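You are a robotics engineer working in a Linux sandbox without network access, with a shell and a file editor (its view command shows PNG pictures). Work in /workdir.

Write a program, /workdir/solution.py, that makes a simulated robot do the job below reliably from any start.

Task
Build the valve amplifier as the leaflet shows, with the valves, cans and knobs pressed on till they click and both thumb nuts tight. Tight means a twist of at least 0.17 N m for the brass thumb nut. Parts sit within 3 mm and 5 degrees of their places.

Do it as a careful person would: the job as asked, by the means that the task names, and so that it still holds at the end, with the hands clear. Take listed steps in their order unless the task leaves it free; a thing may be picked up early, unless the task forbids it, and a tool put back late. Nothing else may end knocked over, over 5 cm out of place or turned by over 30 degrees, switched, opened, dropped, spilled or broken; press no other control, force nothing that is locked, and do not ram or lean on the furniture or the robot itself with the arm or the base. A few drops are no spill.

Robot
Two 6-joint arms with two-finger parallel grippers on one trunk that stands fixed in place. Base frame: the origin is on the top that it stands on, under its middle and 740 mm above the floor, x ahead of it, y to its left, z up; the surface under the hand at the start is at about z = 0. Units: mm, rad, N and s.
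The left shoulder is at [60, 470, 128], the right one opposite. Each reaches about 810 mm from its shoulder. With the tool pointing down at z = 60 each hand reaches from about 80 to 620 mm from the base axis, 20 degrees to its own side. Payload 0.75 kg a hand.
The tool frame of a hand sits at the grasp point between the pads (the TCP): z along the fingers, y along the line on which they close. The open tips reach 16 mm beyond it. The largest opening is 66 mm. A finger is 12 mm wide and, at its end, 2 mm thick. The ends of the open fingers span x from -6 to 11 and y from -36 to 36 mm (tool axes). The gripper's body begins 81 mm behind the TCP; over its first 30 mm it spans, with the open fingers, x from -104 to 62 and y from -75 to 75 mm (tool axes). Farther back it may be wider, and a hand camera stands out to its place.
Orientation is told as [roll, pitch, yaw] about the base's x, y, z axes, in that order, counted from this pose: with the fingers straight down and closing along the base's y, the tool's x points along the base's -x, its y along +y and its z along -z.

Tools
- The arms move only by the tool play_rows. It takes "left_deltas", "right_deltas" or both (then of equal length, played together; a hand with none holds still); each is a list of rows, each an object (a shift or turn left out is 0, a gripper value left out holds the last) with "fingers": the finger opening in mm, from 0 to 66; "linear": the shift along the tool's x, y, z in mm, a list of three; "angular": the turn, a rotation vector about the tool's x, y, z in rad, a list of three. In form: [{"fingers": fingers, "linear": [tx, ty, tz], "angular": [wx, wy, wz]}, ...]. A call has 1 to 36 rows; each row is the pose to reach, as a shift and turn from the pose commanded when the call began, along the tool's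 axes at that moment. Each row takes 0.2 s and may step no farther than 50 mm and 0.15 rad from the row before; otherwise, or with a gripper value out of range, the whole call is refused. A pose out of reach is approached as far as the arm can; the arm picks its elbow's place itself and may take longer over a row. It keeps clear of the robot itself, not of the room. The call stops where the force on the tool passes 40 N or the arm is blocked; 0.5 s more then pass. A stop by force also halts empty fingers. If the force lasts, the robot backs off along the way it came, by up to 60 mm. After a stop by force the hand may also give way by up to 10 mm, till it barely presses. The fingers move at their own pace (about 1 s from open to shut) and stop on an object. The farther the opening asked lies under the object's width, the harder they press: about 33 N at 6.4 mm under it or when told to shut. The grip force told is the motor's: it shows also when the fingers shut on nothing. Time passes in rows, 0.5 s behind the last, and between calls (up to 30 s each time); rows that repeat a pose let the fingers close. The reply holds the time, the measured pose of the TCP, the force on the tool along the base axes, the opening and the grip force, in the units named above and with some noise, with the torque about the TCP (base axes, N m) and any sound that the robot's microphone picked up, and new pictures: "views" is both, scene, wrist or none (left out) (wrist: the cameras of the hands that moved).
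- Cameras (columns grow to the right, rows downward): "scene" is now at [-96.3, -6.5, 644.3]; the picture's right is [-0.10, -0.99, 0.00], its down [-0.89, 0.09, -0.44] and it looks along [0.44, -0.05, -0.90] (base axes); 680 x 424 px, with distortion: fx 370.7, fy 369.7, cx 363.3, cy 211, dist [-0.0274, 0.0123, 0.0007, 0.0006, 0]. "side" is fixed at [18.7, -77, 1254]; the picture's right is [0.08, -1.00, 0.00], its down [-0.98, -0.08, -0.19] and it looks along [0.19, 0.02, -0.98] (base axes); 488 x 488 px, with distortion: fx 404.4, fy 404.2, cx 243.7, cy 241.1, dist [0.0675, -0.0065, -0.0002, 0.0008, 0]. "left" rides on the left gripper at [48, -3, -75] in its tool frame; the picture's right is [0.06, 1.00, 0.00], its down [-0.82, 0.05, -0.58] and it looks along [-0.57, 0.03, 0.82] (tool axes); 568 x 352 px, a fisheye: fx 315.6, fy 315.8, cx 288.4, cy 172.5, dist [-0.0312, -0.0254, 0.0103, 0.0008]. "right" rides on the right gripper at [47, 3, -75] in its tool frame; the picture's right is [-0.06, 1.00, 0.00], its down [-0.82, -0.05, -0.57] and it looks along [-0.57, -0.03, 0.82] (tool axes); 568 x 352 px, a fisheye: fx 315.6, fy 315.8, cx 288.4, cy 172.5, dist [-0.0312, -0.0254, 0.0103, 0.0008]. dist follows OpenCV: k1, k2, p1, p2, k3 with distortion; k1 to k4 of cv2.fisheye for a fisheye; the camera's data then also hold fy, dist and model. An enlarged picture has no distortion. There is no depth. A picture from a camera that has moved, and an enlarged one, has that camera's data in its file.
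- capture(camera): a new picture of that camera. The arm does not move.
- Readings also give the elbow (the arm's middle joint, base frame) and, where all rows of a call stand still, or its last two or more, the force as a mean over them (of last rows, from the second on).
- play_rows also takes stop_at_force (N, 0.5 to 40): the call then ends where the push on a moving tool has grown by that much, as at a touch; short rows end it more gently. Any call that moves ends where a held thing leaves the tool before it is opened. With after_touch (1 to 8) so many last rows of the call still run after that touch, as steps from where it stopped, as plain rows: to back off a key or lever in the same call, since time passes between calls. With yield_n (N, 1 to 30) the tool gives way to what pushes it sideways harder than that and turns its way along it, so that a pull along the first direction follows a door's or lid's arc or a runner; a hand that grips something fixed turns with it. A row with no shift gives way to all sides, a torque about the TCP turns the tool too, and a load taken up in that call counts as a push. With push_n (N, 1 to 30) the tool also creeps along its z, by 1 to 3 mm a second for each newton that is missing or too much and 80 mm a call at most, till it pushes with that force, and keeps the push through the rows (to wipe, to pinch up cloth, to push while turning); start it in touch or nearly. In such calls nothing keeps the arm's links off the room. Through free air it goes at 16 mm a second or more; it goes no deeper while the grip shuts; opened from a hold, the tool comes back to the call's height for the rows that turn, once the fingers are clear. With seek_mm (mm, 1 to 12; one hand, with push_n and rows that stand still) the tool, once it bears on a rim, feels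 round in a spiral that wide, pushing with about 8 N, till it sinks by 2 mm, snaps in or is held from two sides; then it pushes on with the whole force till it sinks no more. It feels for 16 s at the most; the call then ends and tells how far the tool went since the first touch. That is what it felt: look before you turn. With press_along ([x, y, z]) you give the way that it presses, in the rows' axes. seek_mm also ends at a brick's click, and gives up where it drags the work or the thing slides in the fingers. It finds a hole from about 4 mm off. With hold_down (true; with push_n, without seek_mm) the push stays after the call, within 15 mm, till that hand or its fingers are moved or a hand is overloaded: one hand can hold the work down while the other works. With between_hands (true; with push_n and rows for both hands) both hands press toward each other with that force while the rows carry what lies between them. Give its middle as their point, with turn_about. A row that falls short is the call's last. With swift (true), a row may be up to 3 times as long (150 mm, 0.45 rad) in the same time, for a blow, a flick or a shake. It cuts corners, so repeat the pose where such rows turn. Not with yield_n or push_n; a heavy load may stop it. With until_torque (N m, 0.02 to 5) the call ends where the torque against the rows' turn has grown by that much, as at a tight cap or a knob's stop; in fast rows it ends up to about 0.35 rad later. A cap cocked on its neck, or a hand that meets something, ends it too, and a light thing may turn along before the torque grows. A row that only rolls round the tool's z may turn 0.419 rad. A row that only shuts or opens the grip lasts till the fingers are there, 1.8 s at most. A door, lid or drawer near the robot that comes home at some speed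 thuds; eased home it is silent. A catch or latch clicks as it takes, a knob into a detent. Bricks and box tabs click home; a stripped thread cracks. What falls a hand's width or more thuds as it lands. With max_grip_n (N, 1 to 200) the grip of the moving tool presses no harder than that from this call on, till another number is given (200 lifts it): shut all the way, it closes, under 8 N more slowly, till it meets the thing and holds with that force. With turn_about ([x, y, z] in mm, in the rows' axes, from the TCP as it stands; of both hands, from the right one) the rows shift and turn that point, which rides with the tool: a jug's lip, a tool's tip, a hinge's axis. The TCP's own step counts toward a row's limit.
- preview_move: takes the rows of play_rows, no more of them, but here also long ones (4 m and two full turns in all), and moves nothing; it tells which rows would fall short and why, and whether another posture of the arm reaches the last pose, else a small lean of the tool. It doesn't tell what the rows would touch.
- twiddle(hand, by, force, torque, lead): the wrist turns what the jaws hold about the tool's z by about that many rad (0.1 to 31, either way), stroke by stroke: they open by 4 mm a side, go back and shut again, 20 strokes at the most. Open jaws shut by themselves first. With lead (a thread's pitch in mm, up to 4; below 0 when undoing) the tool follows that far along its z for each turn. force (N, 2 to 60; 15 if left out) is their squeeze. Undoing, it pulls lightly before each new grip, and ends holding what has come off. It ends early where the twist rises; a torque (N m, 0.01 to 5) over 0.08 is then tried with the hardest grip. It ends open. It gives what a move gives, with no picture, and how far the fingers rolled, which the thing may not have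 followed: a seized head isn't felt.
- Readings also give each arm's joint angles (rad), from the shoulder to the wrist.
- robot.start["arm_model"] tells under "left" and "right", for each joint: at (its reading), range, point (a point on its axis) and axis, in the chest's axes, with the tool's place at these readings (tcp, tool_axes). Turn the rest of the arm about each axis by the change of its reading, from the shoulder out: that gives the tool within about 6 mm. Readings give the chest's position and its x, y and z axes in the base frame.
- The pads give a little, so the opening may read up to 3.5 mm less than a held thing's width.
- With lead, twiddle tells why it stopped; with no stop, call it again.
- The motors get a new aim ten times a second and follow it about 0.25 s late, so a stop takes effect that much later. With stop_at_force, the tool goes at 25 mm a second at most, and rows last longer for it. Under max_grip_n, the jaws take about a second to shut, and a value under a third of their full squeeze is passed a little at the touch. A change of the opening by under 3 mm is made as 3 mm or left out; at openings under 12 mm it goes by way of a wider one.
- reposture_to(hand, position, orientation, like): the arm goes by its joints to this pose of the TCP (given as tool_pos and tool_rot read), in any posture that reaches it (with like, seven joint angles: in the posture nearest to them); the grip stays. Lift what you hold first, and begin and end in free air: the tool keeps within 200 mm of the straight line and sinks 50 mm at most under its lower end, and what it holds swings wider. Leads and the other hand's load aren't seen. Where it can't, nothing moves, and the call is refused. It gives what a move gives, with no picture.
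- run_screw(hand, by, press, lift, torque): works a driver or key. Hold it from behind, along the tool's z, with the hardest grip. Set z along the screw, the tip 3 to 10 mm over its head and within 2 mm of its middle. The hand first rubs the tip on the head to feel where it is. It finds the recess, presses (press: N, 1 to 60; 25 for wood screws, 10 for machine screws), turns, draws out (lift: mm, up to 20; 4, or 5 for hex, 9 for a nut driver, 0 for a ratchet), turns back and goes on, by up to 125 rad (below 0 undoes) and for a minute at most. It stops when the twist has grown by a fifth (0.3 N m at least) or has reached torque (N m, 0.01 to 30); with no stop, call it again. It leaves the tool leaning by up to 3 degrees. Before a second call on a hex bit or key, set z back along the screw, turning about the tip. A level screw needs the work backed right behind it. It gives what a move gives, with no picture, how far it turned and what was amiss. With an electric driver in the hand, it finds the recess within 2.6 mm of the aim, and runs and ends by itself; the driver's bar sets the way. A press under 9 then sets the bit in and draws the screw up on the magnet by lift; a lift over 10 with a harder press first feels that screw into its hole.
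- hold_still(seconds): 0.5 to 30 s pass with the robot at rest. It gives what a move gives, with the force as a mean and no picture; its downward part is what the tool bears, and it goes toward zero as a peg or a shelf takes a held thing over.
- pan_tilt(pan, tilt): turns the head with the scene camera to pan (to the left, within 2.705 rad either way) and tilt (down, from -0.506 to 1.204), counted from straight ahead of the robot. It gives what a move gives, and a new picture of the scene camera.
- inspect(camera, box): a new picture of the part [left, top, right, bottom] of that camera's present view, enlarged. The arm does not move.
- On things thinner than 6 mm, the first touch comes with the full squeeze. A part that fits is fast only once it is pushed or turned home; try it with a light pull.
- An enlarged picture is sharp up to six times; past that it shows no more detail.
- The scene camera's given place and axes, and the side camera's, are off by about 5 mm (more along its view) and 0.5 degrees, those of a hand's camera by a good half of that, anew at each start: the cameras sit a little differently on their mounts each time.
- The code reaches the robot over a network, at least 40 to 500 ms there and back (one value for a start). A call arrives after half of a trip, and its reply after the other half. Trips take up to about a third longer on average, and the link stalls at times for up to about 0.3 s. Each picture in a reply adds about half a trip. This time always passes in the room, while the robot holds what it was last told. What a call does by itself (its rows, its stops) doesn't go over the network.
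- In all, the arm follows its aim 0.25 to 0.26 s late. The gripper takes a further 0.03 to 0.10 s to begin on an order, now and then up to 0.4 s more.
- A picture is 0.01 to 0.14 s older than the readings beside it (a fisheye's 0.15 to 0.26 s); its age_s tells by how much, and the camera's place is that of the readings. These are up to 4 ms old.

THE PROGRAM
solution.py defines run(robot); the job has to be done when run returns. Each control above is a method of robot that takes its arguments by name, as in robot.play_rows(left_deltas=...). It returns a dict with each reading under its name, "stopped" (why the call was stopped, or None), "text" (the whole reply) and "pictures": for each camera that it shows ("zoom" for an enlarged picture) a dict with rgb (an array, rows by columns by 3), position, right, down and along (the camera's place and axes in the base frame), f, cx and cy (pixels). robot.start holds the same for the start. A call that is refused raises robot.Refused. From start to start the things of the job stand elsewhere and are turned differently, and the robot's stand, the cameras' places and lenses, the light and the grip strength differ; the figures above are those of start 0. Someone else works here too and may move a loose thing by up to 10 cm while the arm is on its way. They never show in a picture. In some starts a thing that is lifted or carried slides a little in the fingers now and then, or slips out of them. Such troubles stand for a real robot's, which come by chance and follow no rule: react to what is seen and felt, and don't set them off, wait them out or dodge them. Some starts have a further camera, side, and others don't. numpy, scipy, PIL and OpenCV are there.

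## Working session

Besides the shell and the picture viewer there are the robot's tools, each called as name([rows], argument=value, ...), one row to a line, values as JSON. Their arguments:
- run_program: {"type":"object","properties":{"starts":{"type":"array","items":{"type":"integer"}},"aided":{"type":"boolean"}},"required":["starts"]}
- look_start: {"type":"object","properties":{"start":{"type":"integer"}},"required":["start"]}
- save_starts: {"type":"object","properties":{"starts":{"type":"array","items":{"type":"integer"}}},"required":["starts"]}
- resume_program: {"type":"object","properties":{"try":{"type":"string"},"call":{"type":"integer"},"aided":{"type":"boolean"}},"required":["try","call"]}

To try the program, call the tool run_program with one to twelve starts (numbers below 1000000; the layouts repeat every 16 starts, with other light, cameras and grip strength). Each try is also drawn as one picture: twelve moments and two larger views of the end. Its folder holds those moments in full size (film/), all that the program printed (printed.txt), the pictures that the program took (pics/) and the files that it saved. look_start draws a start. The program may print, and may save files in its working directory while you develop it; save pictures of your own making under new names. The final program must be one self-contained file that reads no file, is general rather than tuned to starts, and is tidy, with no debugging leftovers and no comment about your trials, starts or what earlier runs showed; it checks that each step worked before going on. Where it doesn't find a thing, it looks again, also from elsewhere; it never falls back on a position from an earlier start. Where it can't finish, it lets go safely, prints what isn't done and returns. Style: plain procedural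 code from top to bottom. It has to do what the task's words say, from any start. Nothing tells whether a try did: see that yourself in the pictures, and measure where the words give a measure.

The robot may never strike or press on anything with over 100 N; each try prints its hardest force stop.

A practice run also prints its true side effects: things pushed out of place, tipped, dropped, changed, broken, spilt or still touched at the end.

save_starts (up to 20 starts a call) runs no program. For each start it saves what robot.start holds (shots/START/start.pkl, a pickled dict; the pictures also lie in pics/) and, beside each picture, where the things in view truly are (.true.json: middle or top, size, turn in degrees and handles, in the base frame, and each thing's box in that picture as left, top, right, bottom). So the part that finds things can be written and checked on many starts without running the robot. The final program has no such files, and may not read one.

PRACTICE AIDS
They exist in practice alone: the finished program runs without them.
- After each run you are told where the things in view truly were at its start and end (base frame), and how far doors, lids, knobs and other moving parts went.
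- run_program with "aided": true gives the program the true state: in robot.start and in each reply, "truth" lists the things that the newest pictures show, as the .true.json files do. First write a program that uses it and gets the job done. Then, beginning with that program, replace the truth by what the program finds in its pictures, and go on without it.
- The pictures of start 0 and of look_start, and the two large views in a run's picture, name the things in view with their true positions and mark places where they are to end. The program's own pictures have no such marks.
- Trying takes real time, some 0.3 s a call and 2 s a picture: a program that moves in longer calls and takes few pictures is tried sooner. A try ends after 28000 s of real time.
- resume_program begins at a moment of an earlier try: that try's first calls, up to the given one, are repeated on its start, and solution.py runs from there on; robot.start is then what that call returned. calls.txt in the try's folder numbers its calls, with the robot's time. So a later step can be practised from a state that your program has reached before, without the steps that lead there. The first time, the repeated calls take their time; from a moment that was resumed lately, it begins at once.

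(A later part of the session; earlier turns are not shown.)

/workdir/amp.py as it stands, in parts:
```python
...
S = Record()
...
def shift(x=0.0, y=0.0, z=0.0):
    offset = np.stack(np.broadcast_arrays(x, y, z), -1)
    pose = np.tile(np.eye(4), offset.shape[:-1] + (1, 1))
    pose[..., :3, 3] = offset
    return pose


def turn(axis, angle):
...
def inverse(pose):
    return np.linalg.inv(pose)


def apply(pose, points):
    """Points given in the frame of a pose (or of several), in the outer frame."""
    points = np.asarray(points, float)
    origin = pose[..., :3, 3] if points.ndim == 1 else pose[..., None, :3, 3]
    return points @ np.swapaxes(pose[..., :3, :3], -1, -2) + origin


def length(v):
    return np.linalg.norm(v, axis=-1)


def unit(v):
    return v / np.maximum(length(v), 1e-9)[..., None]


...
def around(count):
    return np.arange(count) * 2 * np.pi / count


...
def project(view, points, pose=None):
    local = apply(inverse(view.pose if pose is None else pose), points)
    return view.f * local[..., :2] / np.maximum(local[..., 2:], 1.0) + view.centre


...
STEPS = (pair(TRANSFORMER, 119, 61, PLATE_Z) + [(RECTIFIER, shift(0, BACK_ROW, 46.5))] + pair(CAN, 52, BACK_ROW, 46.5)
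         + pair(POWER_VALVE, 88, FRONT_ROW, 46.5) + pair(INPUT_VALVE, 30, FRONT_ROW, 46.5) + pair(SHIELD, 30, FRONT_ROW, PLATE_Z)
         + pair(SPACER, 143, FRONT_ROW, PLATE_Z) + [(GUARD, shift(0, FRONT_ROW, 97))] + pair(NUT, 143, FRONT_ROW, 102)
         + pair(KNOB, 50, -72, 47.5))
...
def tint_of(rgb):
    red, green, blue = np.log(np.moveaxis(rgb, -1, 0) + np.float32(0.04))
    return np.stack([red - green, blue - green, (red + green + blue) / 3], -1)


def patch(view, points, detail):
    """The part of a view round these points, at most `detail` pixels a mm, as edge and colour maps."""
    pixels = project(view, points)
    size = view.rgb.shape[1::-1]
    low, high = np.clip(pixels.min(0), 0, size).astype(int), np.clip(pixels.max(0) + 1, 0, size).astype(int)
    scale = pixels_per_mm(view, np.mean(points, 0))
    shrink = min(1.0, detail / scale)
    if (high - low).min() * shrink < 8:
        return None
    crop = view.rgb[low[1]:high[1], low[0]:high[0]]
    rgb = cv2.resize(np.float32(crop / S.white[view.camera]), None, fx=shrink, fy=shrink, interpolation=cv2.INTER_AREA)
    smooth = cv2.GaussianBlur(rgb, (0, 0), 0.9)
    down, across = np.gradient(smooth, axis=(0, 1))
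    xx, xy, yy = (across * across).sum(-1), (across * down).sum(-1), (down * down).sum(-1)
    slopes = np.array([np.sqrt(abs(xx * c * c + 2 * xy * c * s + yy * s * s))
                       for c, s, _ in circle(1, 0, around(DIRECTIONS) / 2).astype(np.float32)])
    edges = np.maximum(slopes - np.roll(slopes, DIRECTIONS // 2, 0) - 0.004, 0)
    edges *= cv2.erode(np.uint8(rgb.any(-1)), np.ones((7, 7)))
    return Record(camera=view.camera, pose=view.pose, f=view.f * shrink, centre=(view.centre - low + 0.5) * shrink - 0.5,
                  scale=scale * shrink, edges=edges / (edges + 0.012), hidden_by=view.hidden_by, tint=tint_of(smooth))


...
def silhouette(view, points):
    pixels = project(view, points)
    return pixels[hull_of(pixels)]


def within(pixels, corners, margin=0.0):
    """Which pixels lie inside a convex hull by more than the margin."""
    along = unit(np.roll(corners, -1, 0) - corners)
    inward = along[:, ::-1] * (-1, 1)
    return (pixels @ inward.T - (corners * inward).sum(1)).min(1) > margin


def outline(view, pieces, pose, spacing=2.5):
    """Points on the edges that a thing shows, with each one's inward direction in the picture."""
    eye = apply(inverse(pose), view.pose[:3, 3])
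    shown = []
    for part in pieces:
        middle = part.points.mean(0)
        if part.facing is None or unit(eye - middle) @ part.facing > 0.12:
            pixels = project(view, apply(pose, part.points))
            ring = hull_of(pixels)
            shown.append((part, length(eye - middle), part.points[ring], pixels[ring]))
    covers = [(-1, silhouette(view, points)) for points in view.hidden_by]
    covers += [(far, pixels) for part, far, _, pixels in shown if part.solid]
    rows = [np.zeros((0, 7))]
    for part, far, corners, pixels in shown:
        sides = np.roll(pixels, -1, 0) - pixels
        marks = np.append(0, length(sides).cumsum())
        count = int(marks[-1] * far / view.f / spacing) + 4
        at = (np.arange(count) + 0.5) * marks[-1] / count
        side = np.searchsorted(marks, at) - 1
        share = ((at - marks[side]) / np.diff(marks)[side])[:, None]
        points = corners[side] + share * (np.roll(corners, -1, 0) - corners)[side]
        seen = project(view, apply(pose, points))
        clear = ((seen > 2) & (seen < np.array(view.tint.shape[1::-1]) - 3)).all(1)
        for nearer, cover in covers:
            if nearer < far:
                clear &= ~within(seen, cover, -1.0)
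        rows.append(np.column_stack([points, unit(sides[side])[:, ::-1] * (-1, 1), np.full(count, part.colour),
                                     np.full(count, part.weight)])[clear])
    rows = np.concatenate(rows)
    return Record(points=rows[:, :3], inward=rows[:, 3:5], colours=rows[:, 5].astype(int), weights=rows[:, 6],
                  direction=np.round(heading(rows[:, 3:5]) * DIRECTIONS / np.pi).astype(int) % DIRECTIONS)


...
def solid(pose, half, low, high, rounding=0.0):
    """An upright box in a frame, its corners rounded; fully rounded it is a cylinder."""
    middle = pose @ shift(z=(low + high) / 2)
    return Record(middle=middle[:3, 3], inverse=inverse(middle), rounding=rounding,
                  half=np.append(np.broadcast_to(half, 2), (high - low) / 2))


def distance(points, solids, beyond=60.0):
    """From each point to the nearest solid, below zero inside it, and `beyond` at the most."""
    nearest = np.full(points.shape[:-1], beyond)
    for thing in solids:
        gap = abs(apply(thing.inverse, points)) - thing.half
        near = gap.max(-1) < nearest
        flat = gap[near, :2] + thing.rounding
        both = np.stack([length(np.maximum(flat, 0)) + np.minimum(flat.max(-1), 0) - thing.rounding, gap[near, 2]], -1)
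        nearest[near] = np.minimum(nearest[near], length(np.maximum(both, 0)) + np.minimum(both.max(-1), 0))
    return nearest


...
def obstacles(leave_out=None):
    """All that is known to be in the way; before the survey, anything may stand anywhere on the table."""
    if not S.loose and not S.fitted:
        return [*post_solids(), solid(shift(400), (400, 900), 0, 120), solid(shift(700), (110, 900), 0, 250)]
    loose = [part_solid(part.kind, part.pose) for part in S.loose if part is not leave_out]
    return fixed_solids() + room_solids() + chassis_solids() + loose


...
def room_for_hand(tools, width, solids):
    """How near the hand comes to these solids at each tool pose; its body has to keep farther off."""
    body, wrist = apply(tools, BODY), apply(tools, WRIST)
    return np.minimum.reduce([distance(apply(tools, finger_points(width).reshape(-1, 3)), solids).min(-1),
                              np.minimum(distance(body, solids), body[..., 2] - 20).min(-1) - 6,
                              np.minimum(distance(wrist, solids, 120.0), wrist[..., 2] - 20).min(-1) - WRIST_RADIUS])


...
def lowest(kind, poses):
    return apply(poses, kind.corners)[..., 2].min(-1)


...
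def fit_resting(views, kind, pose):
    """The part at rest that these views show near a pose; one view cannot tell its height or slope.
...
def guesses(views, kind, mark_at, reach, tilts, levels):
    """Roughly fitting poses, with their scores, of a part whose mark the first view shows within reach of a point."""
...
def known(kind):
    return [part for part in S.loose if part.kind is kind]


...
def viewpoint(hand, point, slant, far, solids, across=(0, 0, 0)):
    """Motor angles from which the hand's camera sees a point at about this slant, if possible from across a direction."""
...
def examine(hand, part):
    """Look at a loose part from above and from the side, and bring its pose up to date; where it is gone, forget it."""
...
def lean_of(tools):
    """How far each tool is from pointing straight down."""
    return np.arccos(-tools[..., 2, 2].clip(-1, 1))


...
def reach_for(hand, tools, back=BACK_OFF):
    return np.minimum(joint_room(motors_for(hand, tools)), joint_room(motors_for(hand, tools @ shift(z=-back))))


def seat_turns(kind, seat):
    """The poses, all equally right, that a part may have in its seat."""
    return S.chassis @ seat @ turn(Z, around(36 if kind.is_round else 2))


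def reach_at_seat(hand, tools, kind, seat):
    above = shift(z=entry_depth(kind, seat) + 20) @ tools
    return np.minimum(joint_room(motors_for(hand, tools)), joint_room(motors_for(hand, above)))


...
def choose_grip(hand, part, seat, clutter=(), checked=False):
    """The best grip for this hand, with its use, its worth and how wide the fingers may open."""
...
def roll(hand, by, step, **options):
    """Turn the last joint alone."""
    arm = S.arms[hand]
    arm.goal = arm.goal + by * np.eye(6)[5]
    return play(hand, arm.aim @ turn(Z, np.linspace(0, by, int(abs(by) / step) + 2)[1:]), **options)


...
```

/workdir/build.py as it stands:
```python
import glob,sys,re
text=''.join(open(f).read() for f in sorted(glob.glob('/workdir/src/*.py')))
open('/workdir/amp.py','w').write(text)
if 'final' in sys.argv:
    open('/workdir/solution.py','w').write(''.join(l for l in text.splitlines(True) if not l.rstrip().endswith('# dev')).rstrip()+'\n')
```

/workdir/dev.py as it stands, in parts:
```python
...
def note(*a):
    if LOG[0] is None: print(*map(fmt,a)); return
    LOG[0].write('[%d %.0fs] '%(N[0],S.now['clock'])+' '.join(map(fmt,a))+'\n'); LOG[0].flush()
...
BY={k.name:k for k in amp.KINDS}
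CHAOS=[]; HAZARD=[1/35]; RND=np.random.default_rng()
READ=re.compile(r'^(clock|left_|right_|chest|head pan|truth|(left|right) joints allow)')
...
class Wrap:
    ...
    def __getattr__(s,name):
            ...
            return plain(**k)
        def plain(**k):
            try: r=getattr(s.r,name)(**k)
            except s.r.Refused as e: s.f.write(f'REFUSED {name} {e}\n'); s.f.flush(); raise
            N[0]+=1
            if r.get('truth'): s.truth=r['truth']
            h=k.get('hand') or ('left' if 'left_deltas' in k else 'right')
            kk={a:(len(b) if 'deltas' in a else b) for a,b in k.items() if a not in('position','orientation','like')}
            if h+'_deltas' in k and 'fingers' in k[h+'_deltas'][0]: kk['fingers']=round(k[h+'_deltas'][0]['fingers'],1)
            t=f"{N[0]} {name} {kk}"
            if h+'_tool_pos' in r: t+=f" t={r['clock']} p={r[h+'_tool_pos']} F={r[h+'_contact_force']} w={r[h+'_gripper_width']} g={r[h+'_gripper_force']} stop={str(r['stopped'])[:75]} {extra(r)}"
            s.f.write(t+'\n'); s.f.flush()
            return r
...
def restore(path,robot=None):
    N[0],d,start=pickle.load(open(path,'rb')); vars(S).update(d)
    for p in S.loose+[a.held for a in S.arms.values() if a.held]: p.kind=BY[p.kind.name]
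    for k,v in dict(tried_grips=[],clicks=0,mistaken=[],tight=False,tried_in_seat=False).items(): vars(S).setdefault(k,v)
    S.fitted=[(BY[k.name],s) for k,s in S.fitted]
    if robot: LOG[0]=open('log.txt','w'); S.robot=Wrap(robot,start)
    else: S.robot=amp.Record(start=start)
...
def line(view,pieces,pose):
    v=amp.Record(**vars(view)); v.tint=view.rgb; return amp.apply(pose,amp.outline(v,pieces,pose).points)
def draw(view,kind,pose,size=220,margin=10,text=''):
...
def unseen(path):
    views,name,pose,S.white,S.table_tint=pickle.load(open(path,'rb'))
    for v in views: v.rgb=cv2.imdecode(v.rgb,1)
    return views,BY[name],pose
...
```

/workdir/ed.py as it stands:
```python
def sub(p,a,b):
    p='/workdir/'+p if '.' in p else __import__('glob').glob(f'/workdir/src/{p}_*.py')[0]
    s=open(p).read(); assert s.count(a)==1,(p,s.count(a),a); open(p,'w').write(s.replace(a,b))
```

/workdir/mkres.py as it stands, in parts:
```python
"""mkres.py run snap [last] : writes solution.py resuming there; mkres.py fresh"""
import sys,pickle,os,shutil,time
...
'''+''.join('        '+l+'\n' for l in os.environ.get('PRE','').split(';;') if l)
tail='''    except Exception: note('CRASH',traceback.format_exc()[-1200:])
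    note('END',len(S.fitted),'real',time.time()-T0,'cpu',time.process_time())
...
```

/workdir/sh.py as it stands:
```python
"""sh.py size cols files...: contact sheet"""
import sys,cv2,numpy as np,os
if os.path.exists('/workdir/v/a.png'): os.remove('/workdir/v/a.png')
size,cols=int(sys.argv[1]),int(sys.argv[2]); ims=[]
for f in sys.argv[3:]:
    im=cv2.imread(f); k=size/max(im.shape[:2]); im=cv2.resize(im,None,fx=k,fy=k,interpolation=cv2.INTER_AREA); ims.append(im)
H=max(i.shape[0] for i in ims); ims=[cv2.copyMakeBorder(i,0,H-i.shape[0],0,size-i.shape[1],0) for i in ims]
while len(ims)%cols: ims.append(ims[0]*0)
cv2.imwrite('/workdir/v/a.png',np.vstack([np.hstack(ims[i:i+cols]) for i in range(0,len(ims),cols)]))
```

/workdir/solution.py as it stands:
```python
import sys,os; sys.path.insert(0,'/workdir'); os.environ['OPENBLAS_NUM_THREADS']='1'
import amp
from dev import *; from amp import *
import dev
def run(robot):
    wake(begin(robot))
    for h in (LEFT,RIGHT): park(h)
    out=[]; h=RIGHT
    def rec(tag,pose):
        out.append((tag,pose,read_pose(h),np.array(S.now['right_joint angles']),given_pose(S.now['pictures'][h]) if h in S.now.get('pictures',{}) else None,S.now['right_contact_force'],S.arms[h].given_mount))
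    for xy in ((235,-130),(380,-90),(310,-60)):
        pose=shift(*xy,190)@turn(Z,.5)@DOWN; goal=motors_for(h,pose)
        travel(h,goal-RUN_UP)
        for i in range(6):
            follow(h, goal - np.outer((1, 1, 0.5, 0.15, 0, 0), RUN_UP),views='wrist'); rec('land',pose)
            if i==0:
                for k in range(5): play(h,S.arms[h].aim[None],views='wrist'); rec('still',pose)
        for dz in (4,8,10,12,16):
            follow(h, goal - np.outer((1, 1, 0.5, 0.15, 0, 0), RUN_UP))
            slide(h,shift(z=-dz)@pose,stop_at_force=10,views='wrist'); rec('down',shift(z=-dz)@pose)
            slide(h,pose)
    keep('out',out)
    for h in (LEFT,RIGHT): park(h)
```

```bash
cd /workdir && python3 - <<'EOF' | cut -c1-150 | head -75
import pstats
s=pstats.Stats('/workdir/runs/029_start8/prof'); s.strip_dirs().sort_stats('cumtime').print_stats(60)
EOF
```

```text
Fri Dec 25 20:18:40 2026    /workdir/runs/029_start8/prof

         107219227 function calls (107013577 primitive calls) in 1589.107 seconds

   Ordered by: cumulative time
   List reduced from 903 to 60 due to restriction <60>

   ncalls  tottime  percall  cumtime  percall filename:lineno(function)
        1    0.000    0.000 1589.108 1589.108 amp.py:1924(run)
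       16    0.025    0.002 1589.055   99.316 amp.py:1868(keep_trying)
       23    0.001    0.000 1402.795   60.991 amp.py:1896(next_step)
      945    0.039    0.000  935.170    0.990 amp.py:189(act)
      945    0.014    0.000  935.093    0.990 dev.py:22(call)
      945    0.123    0.000  935.079    0.990 dev.py:31(plain)
      945    0.038    0.000  934.874    0.989 robot_link.py:63(call)
      945    0.204    0.000  932.533    0.987 robot_link.py:45(_answer)
     5692    0.096    0.000  925.408    0.163 robot_link.py:21(nap)
     5692  925.245    0.163  925.245    0.163 {built-in method select.select}
      636    0.025    0.000  735.026    1.156 amp.py:205(play)
       14    0.012    0.001  607.595   43.400 amp.py:1622(fetch)
      439    0.247    0.001  574.874    1.310 amp.py:245(follow)
355761/355617    0.529    0.000  571.132    0.002 {built-in method builtins.all}
      878    0.008    0.000  570.358    0.650 amp.py:262(<genexpr>)
       37    0.469    0.013  493.705   13.343 amp.py:1220(examine)
       13    0.001    0.000  424.462   32.651 amp.py:1784(put_in)
      164    0.065    0.000  386.297    2.355 amp.py:796(travel)
        9    0.000    0.000  370.718   41.191 amp.py:1276(find_again)
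       15    0.049    0.003  352.623   23.508 amp.py:1462(pick)
       10    0.004    0.000  300.891   30.089 amp.py:1176(survey)
      596    2.027    0.003  251.363    0.422 amp.py:1058(guesses)
       37    0.468    0.013  243.757    6.588 amp.py:1132(detect)
    29120    0.374    0.000  228.386    0.008 {built-in method builtins.sum}
    31699   58.808    0.002  226.373    0.007 amp.py:611(rough_scores)
    58548    0.970    0.000  220.270    0.004 amp.py:1069(<genexpr>)
        7    0.012    0.002  214.663   30.666 amp.py:1520(hand_over)
       74    0.018    0.000  213.250    2.882 amp.py:1209(look_from)
     4944   31.821    0.006  187.058    0.038 amp.py:671(distance)
    47049   36.260    0.001  185.121    0.004 amp.py:568(outline)
      263    0.031    0.000  176.206    0.670 amp.py:352(enlarge)
      915    0.140    0.000  173.532    0.190 amp.py:767(room_for_hand)
       13    0.030    0.002  167.191   12.861 amp.py:1687(hover)
       49    0.018    0.000  159.253    3.250 amp.py:288(settle)
        9    0.000    0.000  148.470   16.497 amp.py:1246(confirm)
        1    0.000    0.000  146.688  146.688 amp.py:1885(get_ready)
  4395301  146.412    0.000  146.412    0.000 {method 'reduce' of 'numpy.ufunc' objects}
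      160    0.002    0.000  119.755    0.748 amp.py:362(look)
       22    0.004    0.000  108.284    4.922 amp.py:829(approach)
       74    0.223    0.003  107.492    1.453 amp.py:1190(viewpoint)
      141    0.005    0.000  103.796    0.736 amp.py:1215(look_at_part)
      926    0.117    0.000  100.766    0.109 amp.py:1038(fit_resting)
   577360    0.760    0.000  100.332    0.000 {method 'max' of 'numpy.ndarray' objects}
   577360    0.374    0.000   99.572    0.000 _methods.py:41(_amax)
     1324    1.940    0.001   91.769    0.069 amp.py:640(refine)
       23    0.064    0.003   87.540    3.806 amp.py:1437(measure_held)
      103    0.010    0.000   80.901    0.785 amp.py:273(slide)
      147    0.002    0.000   75.337    0.512 amp.py:265(set_fingers)
     1966   35.872    0.018   72.922    0.037 amp.py:522(patch)
     1575    0.017    0.000   72.900    0.046 amp.py:1034(patches)
     3540    0.042    0.000   72.883    0.021 amp.py:1035(<genexpr>)
      115    0.006    0.000   65.824    0.572 amp.py:824(park)
        1    0.006    0.006   65.513   65.513 amp.py:980(calibrate)
  1600164   59.136    0.000   65.336    0.000 amp.py:72(apply)
       27    0.003    0.000   62.903    2.330 amp.py:1700(push)
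       13    0.002    0.000   62.299    4.792 amp.py:1721(work_in)
       12    2.267    0.189   61.368    5.114 amp.py:367(panorama)
        2    0.005    0.003   56.957   28.479 amp.py:959(calibrate_arm)
       56    0.470    0.008   49.882    0.891 amp.py:1392(choose_grip)
       31    0.002    0.000   47.220    1.523 amp.py:1554(let_go)
```

```bash
cd /workdir && cat > e3.py <<'EOF'
from ed import sub
sub('48','''def distance(points, solids, beyond=60.0):
    """From each point to the nearest solid, below zero inside it, and `beyond` at the most."""
    nearest = np.full(points.shape[:-1], beyond)
    for thing in solids:
        gap = abs(apply(thing.inverse, points)) - thing.half
        near = gap.max(-1) < nearest
        flat = gap[near, :2] + thing.rounding
        both = np.stack([length(np.maximum(flat, 0)) + np.minimum(flat.max(-1), 0) - thing.rounding, gap[near, 2]], -1)
        nearest[near] = np.minimum(nearest[near], length(np.maximum(both, 0)) + np.minimum(both.max(-1), 0))
    return nearest
''','''def from_corner(a, b):
    """The distance from a corner for these gaps to its two sides; below zero inside it."""
    return np.hypot(np.maximum(a, 0), np.maximum(b, 0)) + np.minimum(np.maximum(a, b), 0)


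def distance(points, solids, beyond=60.0):
    """From each point to the nearest solid, below zero inside it, and `beyond` at the most."""
    nearest = np.full(points.size // 3, beyond, np.float32)
    columns = np.array([*points.reshape(-1, 3).T, np.ones_like(nearest)], np.float32)
    for thing in solids:
        gaps = abs(np.float32(thing.inverse[:3]) @ columns) - np.float32(thing.half[:, None])
        near = np.flatnonzero(gaps.max(0) < nearest)
        x, y, z = gaps[:, near]
        nearest[near] = np.minimum(nearest[near], from_corner(from_corner(x + thing.rounding, y + thing.rounding) - thing.rounding, z))
    return nearest.reshape(points.shape[:-1])
''')
sub('48','''    middle = pose @ shift(z=(low + high) / 2)
    return Record(middle=middle[:3, 3], inverse=inverse(middle), rounding=rounding,
                  half=np.append(np.broadcast_to(half, 2), (high - low) / 2))
''','''    return Record(inverse=inverse(pose @ shift(z=(low + high) / 2)), rounding=rounding,
                  half=np.append(np.broadcast_to(half, 2), (high - low) / 2))
''')
sub('20','''    return np.linalg.norm(v, axis=-1)
''','''    return np.sqrt(np.einsum("...i,...i", v, v))
''')
sub('46','''    along = unit(np.roll(corners, -1, 0) - corners)
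    inward = along[:, ::-1] * (-1, 1)
    return (pixels @ inward.T - (corners * inward).sum(1)).min(1) > margin
''','''    inward = unit(sides_of(corners))[:, ::-1] * (-1, 1)
    return (inward @ pixels.T - (corners * inward).sum(1)[:, None]).min(0) > margin
''')
sub('46','''def within(pixels''','''def sides_of(corners):
    return np.concatenate([corners[1:], corners[:1]]) - corners


def within(pixels''')
sub('46','''    covers = [(-1, silhouette(view, points)) for points in view.hidden_by]
    covers += [(far, pixels) for part, far, _, pixels in shown if part.solid]
    rows = [np.zeros((0, 7))]
    for part, far, corners, pixels in shown:
        sides = np.roll(pixels, -1, 0) - pixels
''','''    rows = [np.zeros((0, 8))]
    for part, far, corners, pixels in shown:
        sides = sides_of(pixels)
''')
sub('46','''        points = corners[side] + share * (np.roll(corners, -1, 0) - corners)[side]
        seen = project(view, apply(pose, points))
        clear = ((seen > 2) & (seen < np.array(view.tint.shape[1::-1]) - 3)).all(1)
        for nearer, cover in covers:
            if nearer < far:
                clear &= ~within(seen, cover, -1.0)
        rows.append(np.column_stack([points, unit(sides[side])[:, ::-1] * (-1, 1), np.full(count, part.colour),
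                                     np.full(count, part.weight)])[clear])
    rows = np.concatenate(rows)
''','''        rows.append(np.column_stack([corners[side] + share * sides_of(corners)[side], unit(sides[side])[:, ::-1] * (-1, 1),
                                     np.full((count, 3), (part.colour, part.weight, far))]))
    rows = np.concatenate(rows)
    seen = project(view, apply(pose, rows[:, :3]))
    clear = ((seen > 2) & (seen < np.array(view.tint.shape[1::-1]) - 3)).all(1)
    for far, cover in [(-1, cover) for cover in view.covers] + [(far, pixels) for part, far, _, pixels in shown if part.solid]:
        clear &= (rows[:, 7] <= far) | ~within(seen, cover, -1.0)
    rows = rows[clear]
''')
sub('46','''    return Record(camera=view.camera, pose=view.pose, f=view.f * shrink, centre=(view.centre - low + 0.5) * shrink - 0.5,
                  scale=scale * shrink, edges=edges / (edges + 0.012), hidden_by=view.hidden_by, tint=tint_of(smooth))
''','''    part = Record(camera=view.camera, pose=view.pose, f=view.f * shrink, centre=(view.centre - low + 0.5) * shrink - 0.5,
                  scale=scale * shrink, edges=edges / (edges + 0.012), tint=tint_of(smooth))
    part.covers = [silhouette(part, points) for points in view.hidden_by]
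    return part
''')
sub('46','''    pixels = project(view, apply(pose, part.points))
            ring''' if False else '''    eye = apply(inverse(pose), view.pose[:3, 3])
    shown = []
''','''    eye = apply(inverse(pose), view.pose[:3, 3])
    shown = []
''')
sub('dev.py','''v.tint=view.rgb; return''','''v.tint=view.rgb; v.covers=[amp.silhouette(v,p) for p in v.hidden_by]; return''')
EOF
cp amp.py amp_old.py; grep -n "\.middle" src/*.py; python3 e3.py && python3 build.py && cat > c2.py <<'EOF'
import glob,time,builtins,cProfile,pstats
from dev import *
import amp,amp_old
restore('runs/029_start8/s13.pkl'); amp_old.S=amp.S; amp_old.note=amp.note
fs=sorted(glob.glob('runs/029_start8/seen/*examine.pkl'))[:12:2]
for m in (amp_old,amp):
    pr=cProfile.Profile(); pr.enable()
    t=time.time(); out=[]
    for f in fs:
        views,kind,pose=unseen(f)
        g=m.guesses(views,kind,m.apply(pose,kind.mark),14,m.ANY_FACE,[m.lowest(kind,pose)])[:4]
        out.append([round(float(m.fit_resting(views,kind,p).evidence),1) for _,p in g])
    builtins.print(out,time.time()-t); t=time.time()
    for x in (200,300,400):
        q=m.viewpoint('right',np.array([x,-200,20.]),0.7,200,m.obstacles())
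    builtins.print(q,time.time()-t)
    pr.disable()
pstats.Stats(pr).strip_dirs().sort_stats('tottime').print_stats(14)
EOF
python3 c2.py | cut -c1-200
```

```text
[[121.7, 123.0, 58.5, 73.4], [114.9, 115.0, 57.9, 60.6], [89.0, 59.3, -7.5, 25.1], [52.3, 51.8, 40.2, 39.5], [64.5, 40.6, 47.8, -1.3], [75.5, 50.1, -7.3, -21.2]] 9.731903791427612
[0.3  0.47 1.42 0.56 1.38 2.78] 6.518887281417847
[[121.7, 123.0, 58.5, 73.4], [114.9, 115.0, 57.9, 60.6], [89.0, 59.3, -7.5, 25.1], [52.3, 51.8, 40.2, 39.5], [64.5, 40.6, 47.8, -1.3], [75.5, 50.1, -7.3, -21.2]] 9.600643157958984
[0.3  0.47 1.42 0.56 1.38 2.78] 1.056199312210083
         943258 function calls (943252 primitive calls) in 10.613 seconds

   Ordered by: internal time
   List reduced from 306 to 14 due to restriction <14>

   ncalls  tottime  percall  cumtime  percall filename:lineno(function)
       60    1.925    0.032    3.766    0.063 amp.py:529(patch)
      752    1.390    0.002    3.528    0.005 amp.py:620(rough_scores)
    20418    1.239    0.000    1.239    0.000 {method 'reduce' of 'numpy.ufunc' objects}
       12    0.626    0.052    0.960    0.080 amp.py:684(distance)
     1136    0.521    0.000    2.280    0.002 amp.py:580(outline)
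      336    0.303    0.001    0.303    0.001 {built-in method scipy.ndimage._nd_image.geometric_transform}
      336    0.272    0.001    0.827    0.002 amp.py:634(edge_offsets)
    14919    0.267    0.000    0.333    0.000 amp.py:72(apply)
     8464    0.202    0.000    0.384    0.000 _linalg.py:557(inv)
     9301    0.182    0.000    0.182    0.000 {built-in method numpy.array}
       60    0.163    0.003    0.172    0.003 _function_base_impl.py:994(gradient)
       60    0.162    0.003    0.225    0.004 amp.py:524(tint_of)
     4139    0.147    0.000    0.186    0.000 _methods.py:98(_clip)
      778    0.144    0.000    0.279    0.000 amp.py:553(likeness)
```

```bash
cd /workdir && grep -n "===== 13" runs/028_start7/log.txt; awk '/===== 13/{f=1} f' runs/028_start7/log.txt | grep -v "settle\|snapshot\|travel\|search" | cut -c1-190 | head -30; grep -n "left the tool\|thud" runs/028_start7/acts.txt | cut -c1-250 | tail -4; ls runs/028_start7/film
```

```text
732:[1034 2280s] ===== 13 valve guard
[1034 2280s] ===== 13 valve guard
[1040 2292s] examined valve guard 0.85 5 [465.39 -94.76  17.69] [-4.88  0.04  4.17] [-0.  0.  1.]
[1042 2292s]   grip right to fit it 10.00 lean 0.22 0.22 room 5.29 5.29 5.36 cost 4.43 reach 0.31 355
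[1048 2310s] last look 0.75 [-0.06  0.16  0.21]
[1051 2317s] reached [-0.01 -0.04 -2.13] True
[1052 2318s] closed right 54.80 [ 1.3  -1.73 10.14]
[1053 2320s] turn 9.40 -10.40 0.30 [ 1.08  0.36  1.51 -0.22  1.32  2.68]
[1056 2329s] held right [0.65 0.69] [ 0.71  0.75  0.79 -0.01 -0.01  0.  ] [0.67, 0.67, 0.67, 0.67, 0.23]
[1059 2342s] lowered [-0.84  0.63 12.05] stopped in row 5 ( [-5.8, -3.3, 1.8]
[1060 2344s] PRINT Trouble: the right hand does not hold the valve guard as it should
[1060 2344s] TROUBLE the right hand does not hold the valve guard as it should 
[1060 2344s] turn 9.04 -9.00 0.31 [ 1.07  0.35  1.51 -0.2   1.32  2.67]
[1062 2348s] PRINT Trouble: the valve guard slipped out of the right hand
[1062 2348s] TROUBLE the valve guard slipped out of the right hand 
[1075 2356s] survey [('thumb nut', [370, -351, 2], 0.68), ('thumb nut', [429, -315, 2], 0.33), ('knob', [291, -323, 9], 0.58), ('knob', [197, -328, 9], 0.56)]
[1084 2412s] examined valve guard 0.22 17 [ 302.27 -107.4   125.39] [-6.57 54.47 42.42] [ 0.14 -0.21  0.97]
[1091 2461s] examined valve guard 0.20 17 [338.97 -19.81 158.72] [  5.74 -11.6   75.75] [ 0.02 -0.25  0.97]
[1104 2575s] examined valve guard 0.24 17 [ 316.96 -107.78  160.23] [10.34 -8.26 61.74] [0.06 0.25 0.97]
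[1127 2795s] examined valve guard 0.21 17 [ 324.12 -212.48  126.11] [ -9.63 -56.08  43.15] [-0.04  0.25  0.97]
[1143 2918s] examined valve guard 0.18 17 [251.48  52.57 170.49] [ 18.22  25.16 156.99] [-0.01 -0.26  0.97]
[1162 3015s] examined valve guard 0.16 17 [ 239.01 -172.07   -0.71] [  3.51  -0.3  -14.21] [0.01 0.02 1.  ]
[1177 3140s] examined valve guard 0.14 17 [ 336.38 -178.33   74.65] [17.81 68.73 32.15] [-0.   -0.01  1.  ]
[1204 3307s] examined valve guard 0.21 17 [300.67 -61.68 129.21] [  0.16 -71.87  46.26] [0.05 0.25 0.97]
[1219 3391s] examined valve guard 0.15 17 [511.71 -84.21  60.65] [  4.44 -37.17  47.15] [0.09 0.24 0.97]
[1235 3462s] examined valve guard 0.12 17 [317.34  72.59  18.91] [79.35  0.25  5.41] [-0.01  0.02  1.  ]
[1254 3598s] examined valve guard 0.17 17 [ 563.   -103.08   49.15] [22.19 22.4  35.65] [-0.03 -0.25  0.97]
[1266 3694s] examined valve guard 0.23 17 [ 574.4  -163.2    -2.85] [ 21.01  52.14 -40.81] [-0.    0.02  1.  ]
[1276 3745s] examined valve guard 0.19 17 [555.36  58.33  15.47] [-1.58 70.71  1.97] [ 0.02 -0.02  1.  ]
[1282 3768s] examined valve guard 0.11 17 [411.75 106.01  32.59] [-55.32 -13.13  19.08] [0.   0.01 1.  ]
[1310 3892s] examined valve guard 0.18 17 [ 457.59 -491.29   -3.31] [ 13.84   1.34 -16.81] [-0. -0.  1.]
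675:675 play_rows {'right_deltas': 18} t=1479.7 p=[307.5, -75.0, 141.3] F=[0.3, 0.6, 0.9] w=0.0 g=19.5 stop=stopped in row 18 (right hand): the held thing left the tool; the commanded 
1062:1062 play_rows {'right_deltas': 5} t=2347.9 p=[305.6, -102.3, 165.9] F=[-0.3, -1.8, -0.5] w=0.0 g=23.1 stop=stopped in row 5 (right hand): the held thing left the tool; the commanded  
00_0s.png
01_82s.png
02_234s.png
03_456s.png
04_884s.png
05_1217s.png
06_1511s.png
07_2069s.png
08_2901s.png
09_3593s.png
10_4200s.png
11_4749s.png
```

View /workdir/runs/028_start7/film.png

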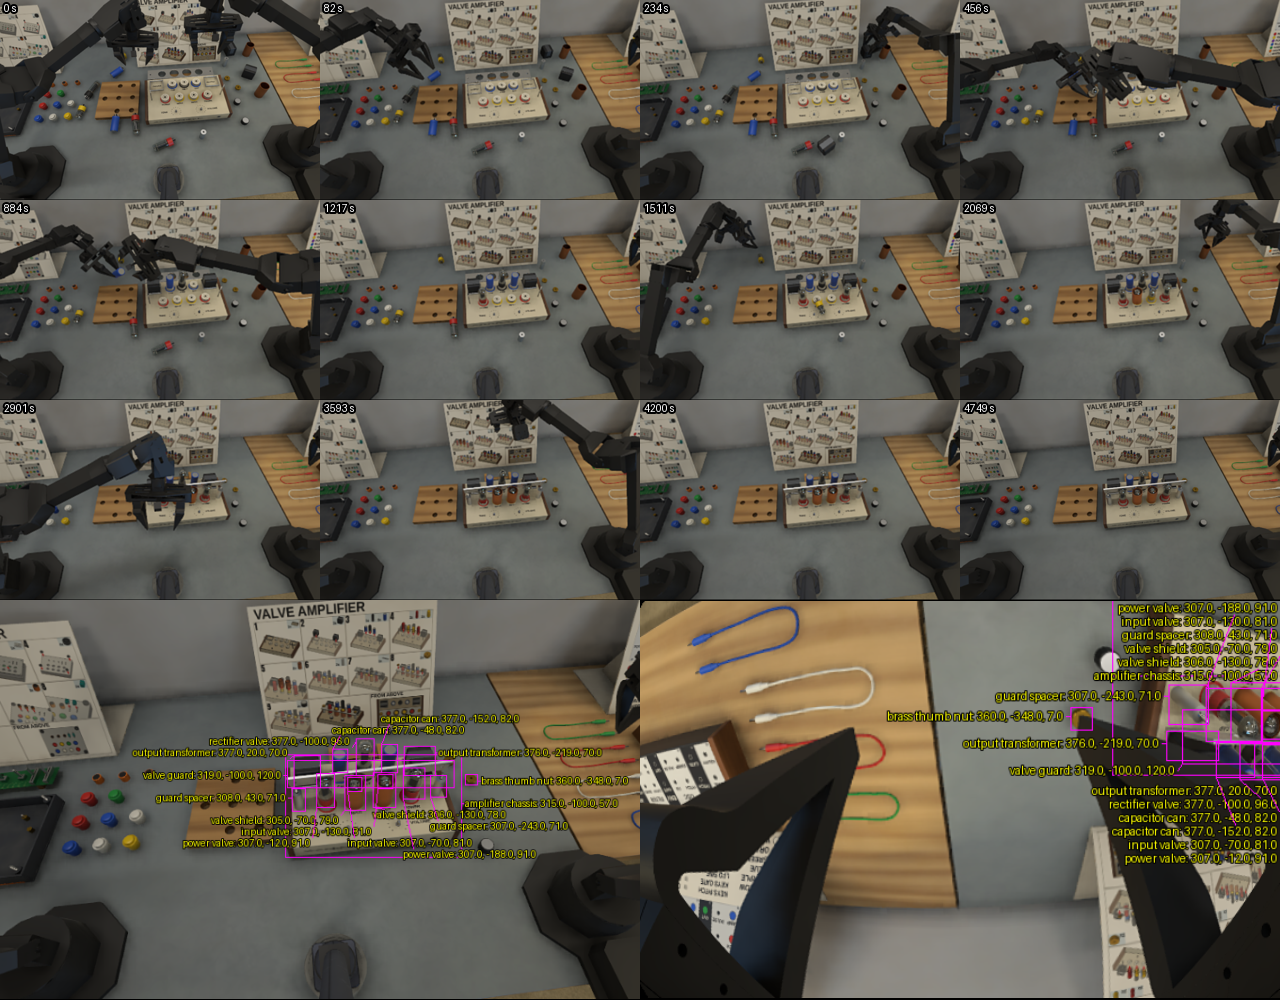

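```bash
cd /workdir && sed -n '1050,1062p' runs/028_start7/acts.txt | cut -c1-260; grep -h -A3 "held right" /dev/null; for s in 0 2 3 5 6; do awk '/===== 13/{f=1} /===== 14/{f=0} f' runs/028_start$s/log.txt | grep "closed\|held\|lowered\|pushed\|seat \|TROUBLE" | cut -c1-170; echo; done; python3 sh.py 400 4 runs/028_start7/seen/1056_held0.jpg runs/028_start7/seen/1056_held1.jpg runs/028_start7/seen/1084_examine0.jpg runs/028_start7/seen/1084_examine1.jpg runs/028_start7/seen/1091_examine0.jpg runs/028_start7/seen/1091_examine1.jpg runs/028_start7/seen/1040_examine0.jpg runs/028_start7/seen/1040_examine1.jpg
```

```text
1050 play_rows {'right_deltas': 2} t=2313.7 p=[470.3, -100.9, 59.9] F=[7.4, 5.2, 0.1] w=65.5 g=0.0 stop=None 
1051 play_rows {'right_deltas': 5, 'stop_at_force': 12} t=2316.8 p=[463.9, -95.7, 27.7] F=[1.5, 1.8, 1.7] w=65.5 g=0.1 stop=None 
1052 play_rows {'right_deltas': 1, 'fingers': 0.0} t=2318.5 p=[463.6, -95.5, 26.0] F=[-3.4, -3.1, 3.5] w=54.8 g=32.7 stop=None 
1053 play_rows {'right_deltas': 5} t=2320.3 p=[462.0, -97.8, 57.1] F=[0.6, 0.2, -5.0] w=54.8 g=32.5 stop=None 
1054 play_rows {'right_deltas': 32} t=2328.7 p=[305.8, -99.3, 160.4] F=[1.4, 2.5, 0.2] w=54.8 g=32.6 stop=None 
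1055 inspect {'camera': 'right', 'box': [82, 0, 447, 342]}
1056 inspect {'camera': 'scene', 'box': [292, 147, 502, 212]}
1057 play_rows {'right_deltas': 6} t=2337.2 p=[304.1, -100.9, 154.7] F=[0.8, 1.2, 1.4] w=54.2 g=31.1 stop=None 
1058 play_rows {'right_deltas': 6} t=2339.3 p=[304.8, -100.5, 154.1] F=[1.4, 0.7, 0.6] w=54.2 g=31.0 stop=None 
1059 play_rows {'right_deltas': 6, 'stop_at_force': 10} t=2342.0 p=[304.4, -101.8, 119.4] F=[-5.8, -3.3, 1.8] w=37.7 g=28.5 stop=stopped in row 5 (right hand): the force on the tool changed by as much as  
1060 play_rows {'right_deltas': 8, 'push_n': 8, 'press_along': [0.12735867872616255, -0.17605140341013395, 0.9761074071588888]} t=2344.4 p=[303.9, -101.8, 120.0] F=[-5.6, -3.4, 5.0] w=36.0 g=29.4 stop=None 
1061 reposture_to {'hand': 'right'} t=2345.5 p=[303.8, -101.7, 120.0] F=[-4.7, -3.5, 6.1] w=36.0 g=29.1 stop=None 
1062 play_rows {'right_deltas': 5} t=2347.9 p=[305.6, -102.3, 165.9] F=[-0.3, -1.8, -0.5] w=0.0 g=23.1 stop=stopped in row 5 (right hand): the held thing left the tool; the commanded  
[1761 3895s] closed right 55.90 [-0.09 -0.45 11.44]
[1765 3902s] held right [0.69 0.7 ] [-1.    1.15  0.52 -0.   -0.01  0.  ] [0.7, 0.7, 0.69, 0.7, 0.46]
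[1770 3920s] lowered [-0.09  0.99  1.38] stopped in row 6 ( [-1.3, -1.5, 1.9]
[1771 3923s] pushed [] [0.04 1.01 1.4 ] None [-0.6, -1.5, 3.5] 55.90 0
[1781 3941s] seat valve guard [-0.05 -0.76  1.04] [-0.01 -0.    1.  ] -0.00
[1781 3941s] seat valve guard [-0.05 -0.76  1.04] [-0.01 -0.    1.  ] -0.00

[1032 2358s] closed right 54.70 [ 1.9  -2.15  9.81]
[1036 2368s] held right [0.66 0.64] [-0.55  1.61  0.26 -0.01 -0.   -0.  ] [0.65, 0.65, 0.65, 0.65, 0.26]
[1041 2386s] lowered [ 0.29 -0.56  1.17] stopped in row 6 ( [-0.6, -2.1, -1.9]
[1042 2389s] pushed [] [ 0.67 -0.77  1.11] None [-0.3, -0.7, 3.0] 54.40 0
[1052 2408s] seat valve guard [-0.77  0.82  0.51] [-0.01 -0.01  1.  ] 0.00
[1052 2408s] seat valve guard [-0.77  0.82  0.51] [-0.01 -0.01  1.  ] 0.00

[1136 2377s] closed right 55.90 [-1.48 -0.44  9.79]
[1140 2383s] held right [0.61 0.74] [ 0.25  1.1   0.23  0.   -0.01 -0.  ] [0.68, 0.68, 0.68, 0.68, 0.25]
[1145 2397s] lowered [-0.86 -0.07 16.76] stopped in row 5 ( [-0.2, -0.6, -1.5]
[1146 2400s] pushed [] [-0.7  -0.37  3.48] None [0.5, -1.1, 1.5] 55.90 0
[1147 2409s] pushed ['seek_mm'] [-0.55 -0.18 -0.62] stopped in row 8 ( [-0.9, -0.3, -2.5] 55.90 0
[1157 2426s] seat valve guard [-0.69  0.12 -0.57] [-0.   -0.01  1.  ] 0.00
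[1157 2426s] seat valve guard [-0.69  0.12 -0.57] [-0.   -0.01  1.  ] 0.00

[1580 3517s] closed right 55.60 [-0.97  1.19  8.4 ]
[1584 3525s] held right [0.66 0.72] [ 0.35 -0.4   4.3  -0.01  0.01 -0.  ] [0.69, 0.69, 0.69, 0.68, 0.67]
[1587 3538s] lowered [-0.46 -0.54 -0.55] stopped in row 6 ( [-1.0, -0.9, 1.1]
[1588 3541s] pushed [] [-0.55 -0.5  -0.55] None [0.2, -1.6, 5.1] 55.60 0
[1598 3560s] seat valve guard [-0.66  0.   -0.74] [-0. -0.  1.] 0.00
[1598 3560s] seat valve guard [-0.66  0.   -0.74] [-0. -0.  1.] 0.00

[1943 3752s] closed right 54.90 [ 2.28 -2.39  8.78]
[1947 3758s] held right [0.59 0.6 ] [ 0.22  1.09 -0.5   0.    0.   -0.  ] [0.59, 0.59, 0.6, 0.59, 0.29]
[1950 3773s] lowered [0.09 0.16 1.35] stopped in row 6 ( [-1.4, -2.1, -3.1]
[1951 3775s] pushed [] [0.54 0.18 0.32] None [-0.7, -1.7, 5.9] 54.60 0
[1961 3792s] seat valve guard [-0.94  0.33  0.63] [-0.01 -0.02  1.  ] -0.00
[1961 3792s] seat valve guard [-0.94  0.33  0.63] [-0.01 -0.02  1.  ] -0.00
```

View /workdir/v/a.png

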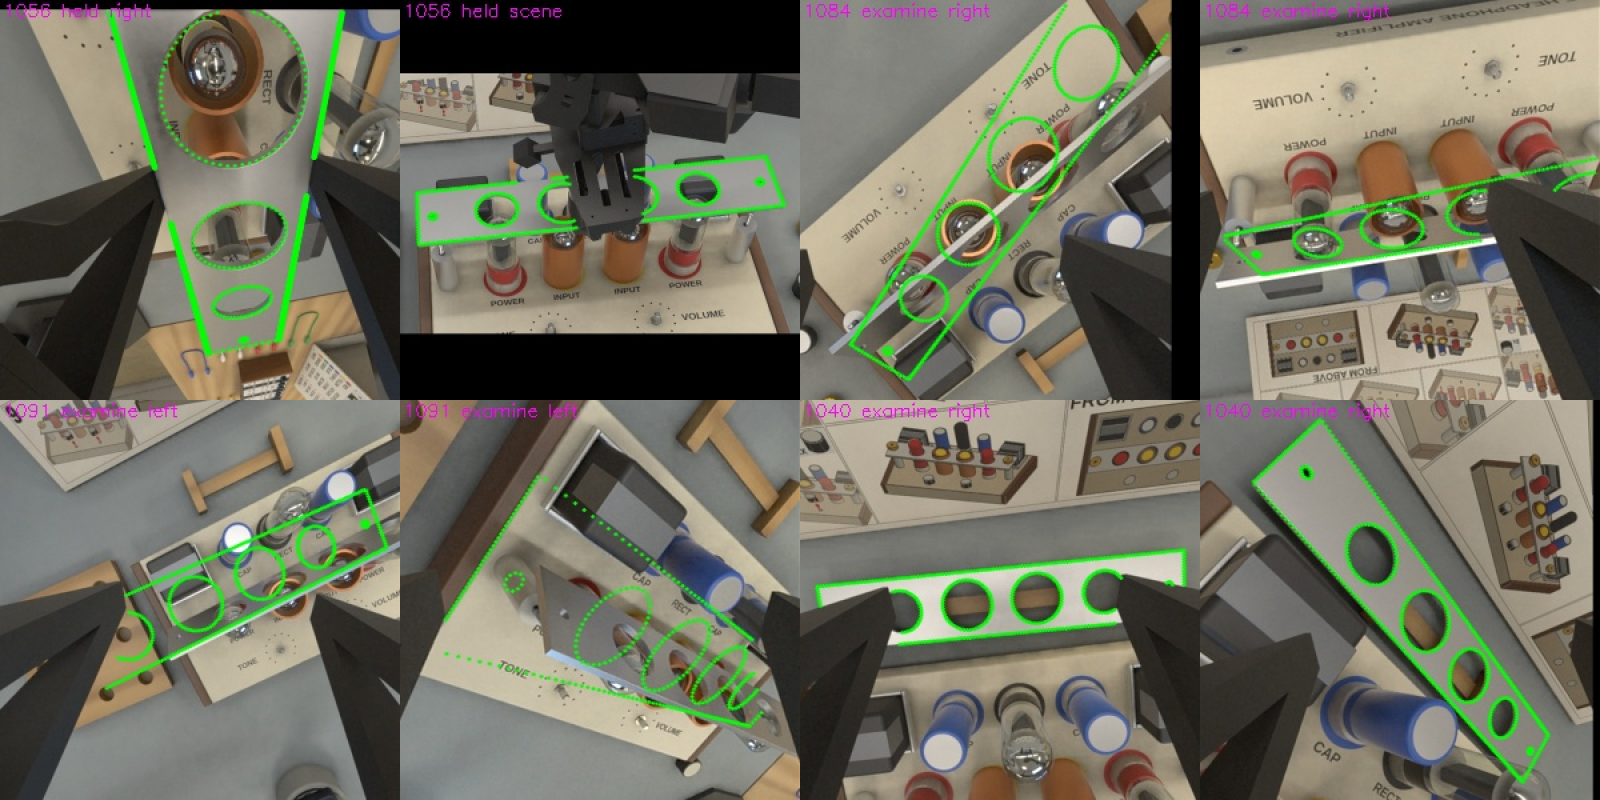

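```bash
cd /workdir && cat > e4.py <<'EOF'
from ed import sub
sub('60','''around(2), (0, 0.13, -0.13))[:, None] @ turn(X, np.linspace(-0.12, 0.12, 7)))''','''around(2), (0, 0.13, -0.13, 0.26, -0.26))[:, None] @ turn(X, np.linspace(-0.12, 0.12, 7)))''')
sub('60','''    return choices, np.where(fits, 20 * lean_of(choices) + 40 * np.maximum(0.3 - reach, 0), np.inf)''',
'''    askew = abs(choices[:, 2, 1])  # a plate held askew by its edges tips out of the grip easily
    return choices, np.where(fits, 20 * lean_of(choices) + 80 * askew + 40 * np.maximum(0.3 - reach, 0), np.inf)''')
EOF
python3 e4.py; python3 build.py; cat > c3.py <<'EOF'
import glob,time,builtins
from dev import *
import amp
for f in sorted(glob.glob('runs/02[89]_start*/s13.pkl')):
    restore(f)
    kind,seat=amp.STEPS[13]
    ps=amp.known(kind)
    if not ps: builtins.print(f,'none'); continue
    p=ps[0]
    for h in ('right',):
        pl=amp.choose_grip(h,p,seat)
        if pl.worth>-1e9:
            t=p.pose@pl.pose
            builtins.print(f[5:17],h,p.pose[:3,3].round(),pl.use,'pitch/roll',pl.pose[2,:2],'room %.1f'%pl.room,'reach %.2f'%amp.reach_for(h,t),'seat %.2f'%amp.reach_at_seat(h,amp.seat_turns(kind,seat)@pl.pose,kind,seat).max(), 'seatroom',amp.room_for_hand(amp.seat_turns(kind,seat)@pl.pose,66,amp.obstacles()),np.degrees(S.arms[h].offsets).round())
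        else: builtins.print(f,h,'no')
EOF
python3 c3.py
```

```text
028_start0/s right [ 478. -100.   11.] to fit it pitch/roll [-0.  0.] room 12.5 reach 0.27 seat 0.75 seatroom [-0.24 -0.24] [-0.  0. -0.  3. -1. -2.]
028_start2/s right [ 484. -102.   11.] to fit it pitch/roll [-0.   -0.04] room 0.8 reach 0.25 seat 0.67 seatroom [-1.64  1.24] [ 1. -1.  1.  0. -2.  0.]
028_start3/s right [ 499. -101.   11.] to fit it pitch/roll [-0.  0.] room 8.9 reach 0.30 seat 0.66 seatroom [-0.24 -0.24] [ 0. -0.  0. -1. -1. -1.]
028_start5/s right [467. -80.  11.] to fit it pitch/roll [-0.  0.] room 29.5 reach 0.31 seat 0.76 seatroom [-0.24 -0.24] [ 1.  0.  0. -3.  0. -1.]
028_start6/s right [485. -68.  11.] to fit it pitch/roll [-0.  0.] room 6.7 reach 0.21 seat 0.71 seatroom [-0.24 -0.24] [ 1.  0.  0. -1.  2.  1.]
028_start7/s right [470. -95.  11.] to fit it pitch/roll [-0.   -0.04] room -1.2 reach 0.31 seat 0.71 seatroom [-1.64  1.24] [ 1. -0. -0. -1.  0.  1.]
029_start11/ right [ 486. -110.   11.] to fit it pitch/roll [0.13 0.  ] room 6.5 reach 0.25 seat 0.54 seatroom [0.44 0.44] [-0.  0. -0. -0.  1. -1.]
029_start8/s right [482. -70.  11.] to fit it pitch/roll [0.13 0.  ] room 14.2 reach 0.26 seat 0.54 seatroom [0.44 0.44] [ 1. -0.  1. -1. -1.  3.]
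029_start9/s right [ 481. -100.   11.] to fit it pitch/roll [-0.  0.] room 28.1 reach 0.32 seat 0.71 seatroom [-0.24 -0.24] [-1. -0. -0.  3. -0.  2.]
```

```bash
cd /workdir && python3 - <<'EOF'
from ed import sub
sub('dev.py','''        def plain(**k):
''','''        def plain(**k):
            if time.process_time()>LIMIT[0]: raise KeyboardInterrupt('cpu limit')
''')
sub('dev.py','CHAOS=[];','LIMIT=[800]; CHAOS=[];')
sub('mkres.py',"except Exception: note('CRASH'","except BaseException: note('CRASH'")
EOF
python3 mkres.py fresh; cat solution.py; free -m
```

```text
import sys,os; sys.path.insert(0,'/workdir'); print('numpy' in sys.modules) if 'numpy' in sys.modules else 0; os.environ['OPENBLAS_NUM_THREADS']='1'
import amp
from dev import *; from amp import *
import dev,cProfile
def run(robot):
    prof=cProfile.Profile(); prof.enable() if False else 0
    try:
        amp.run(begin(robot))
    except BaseException: note('CRASH',traceback.format_exc()[-1200:])
    note('END',len(S.fitted),'real',time.time()-T0,'cpu',time.process_time())
    prof.disable(); prof.dump_stats('prof')
               total        used        free      shared  buff/cache   available
Mem:            3984         332        3265          13         639        3652
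Swap:              0           0           0
```

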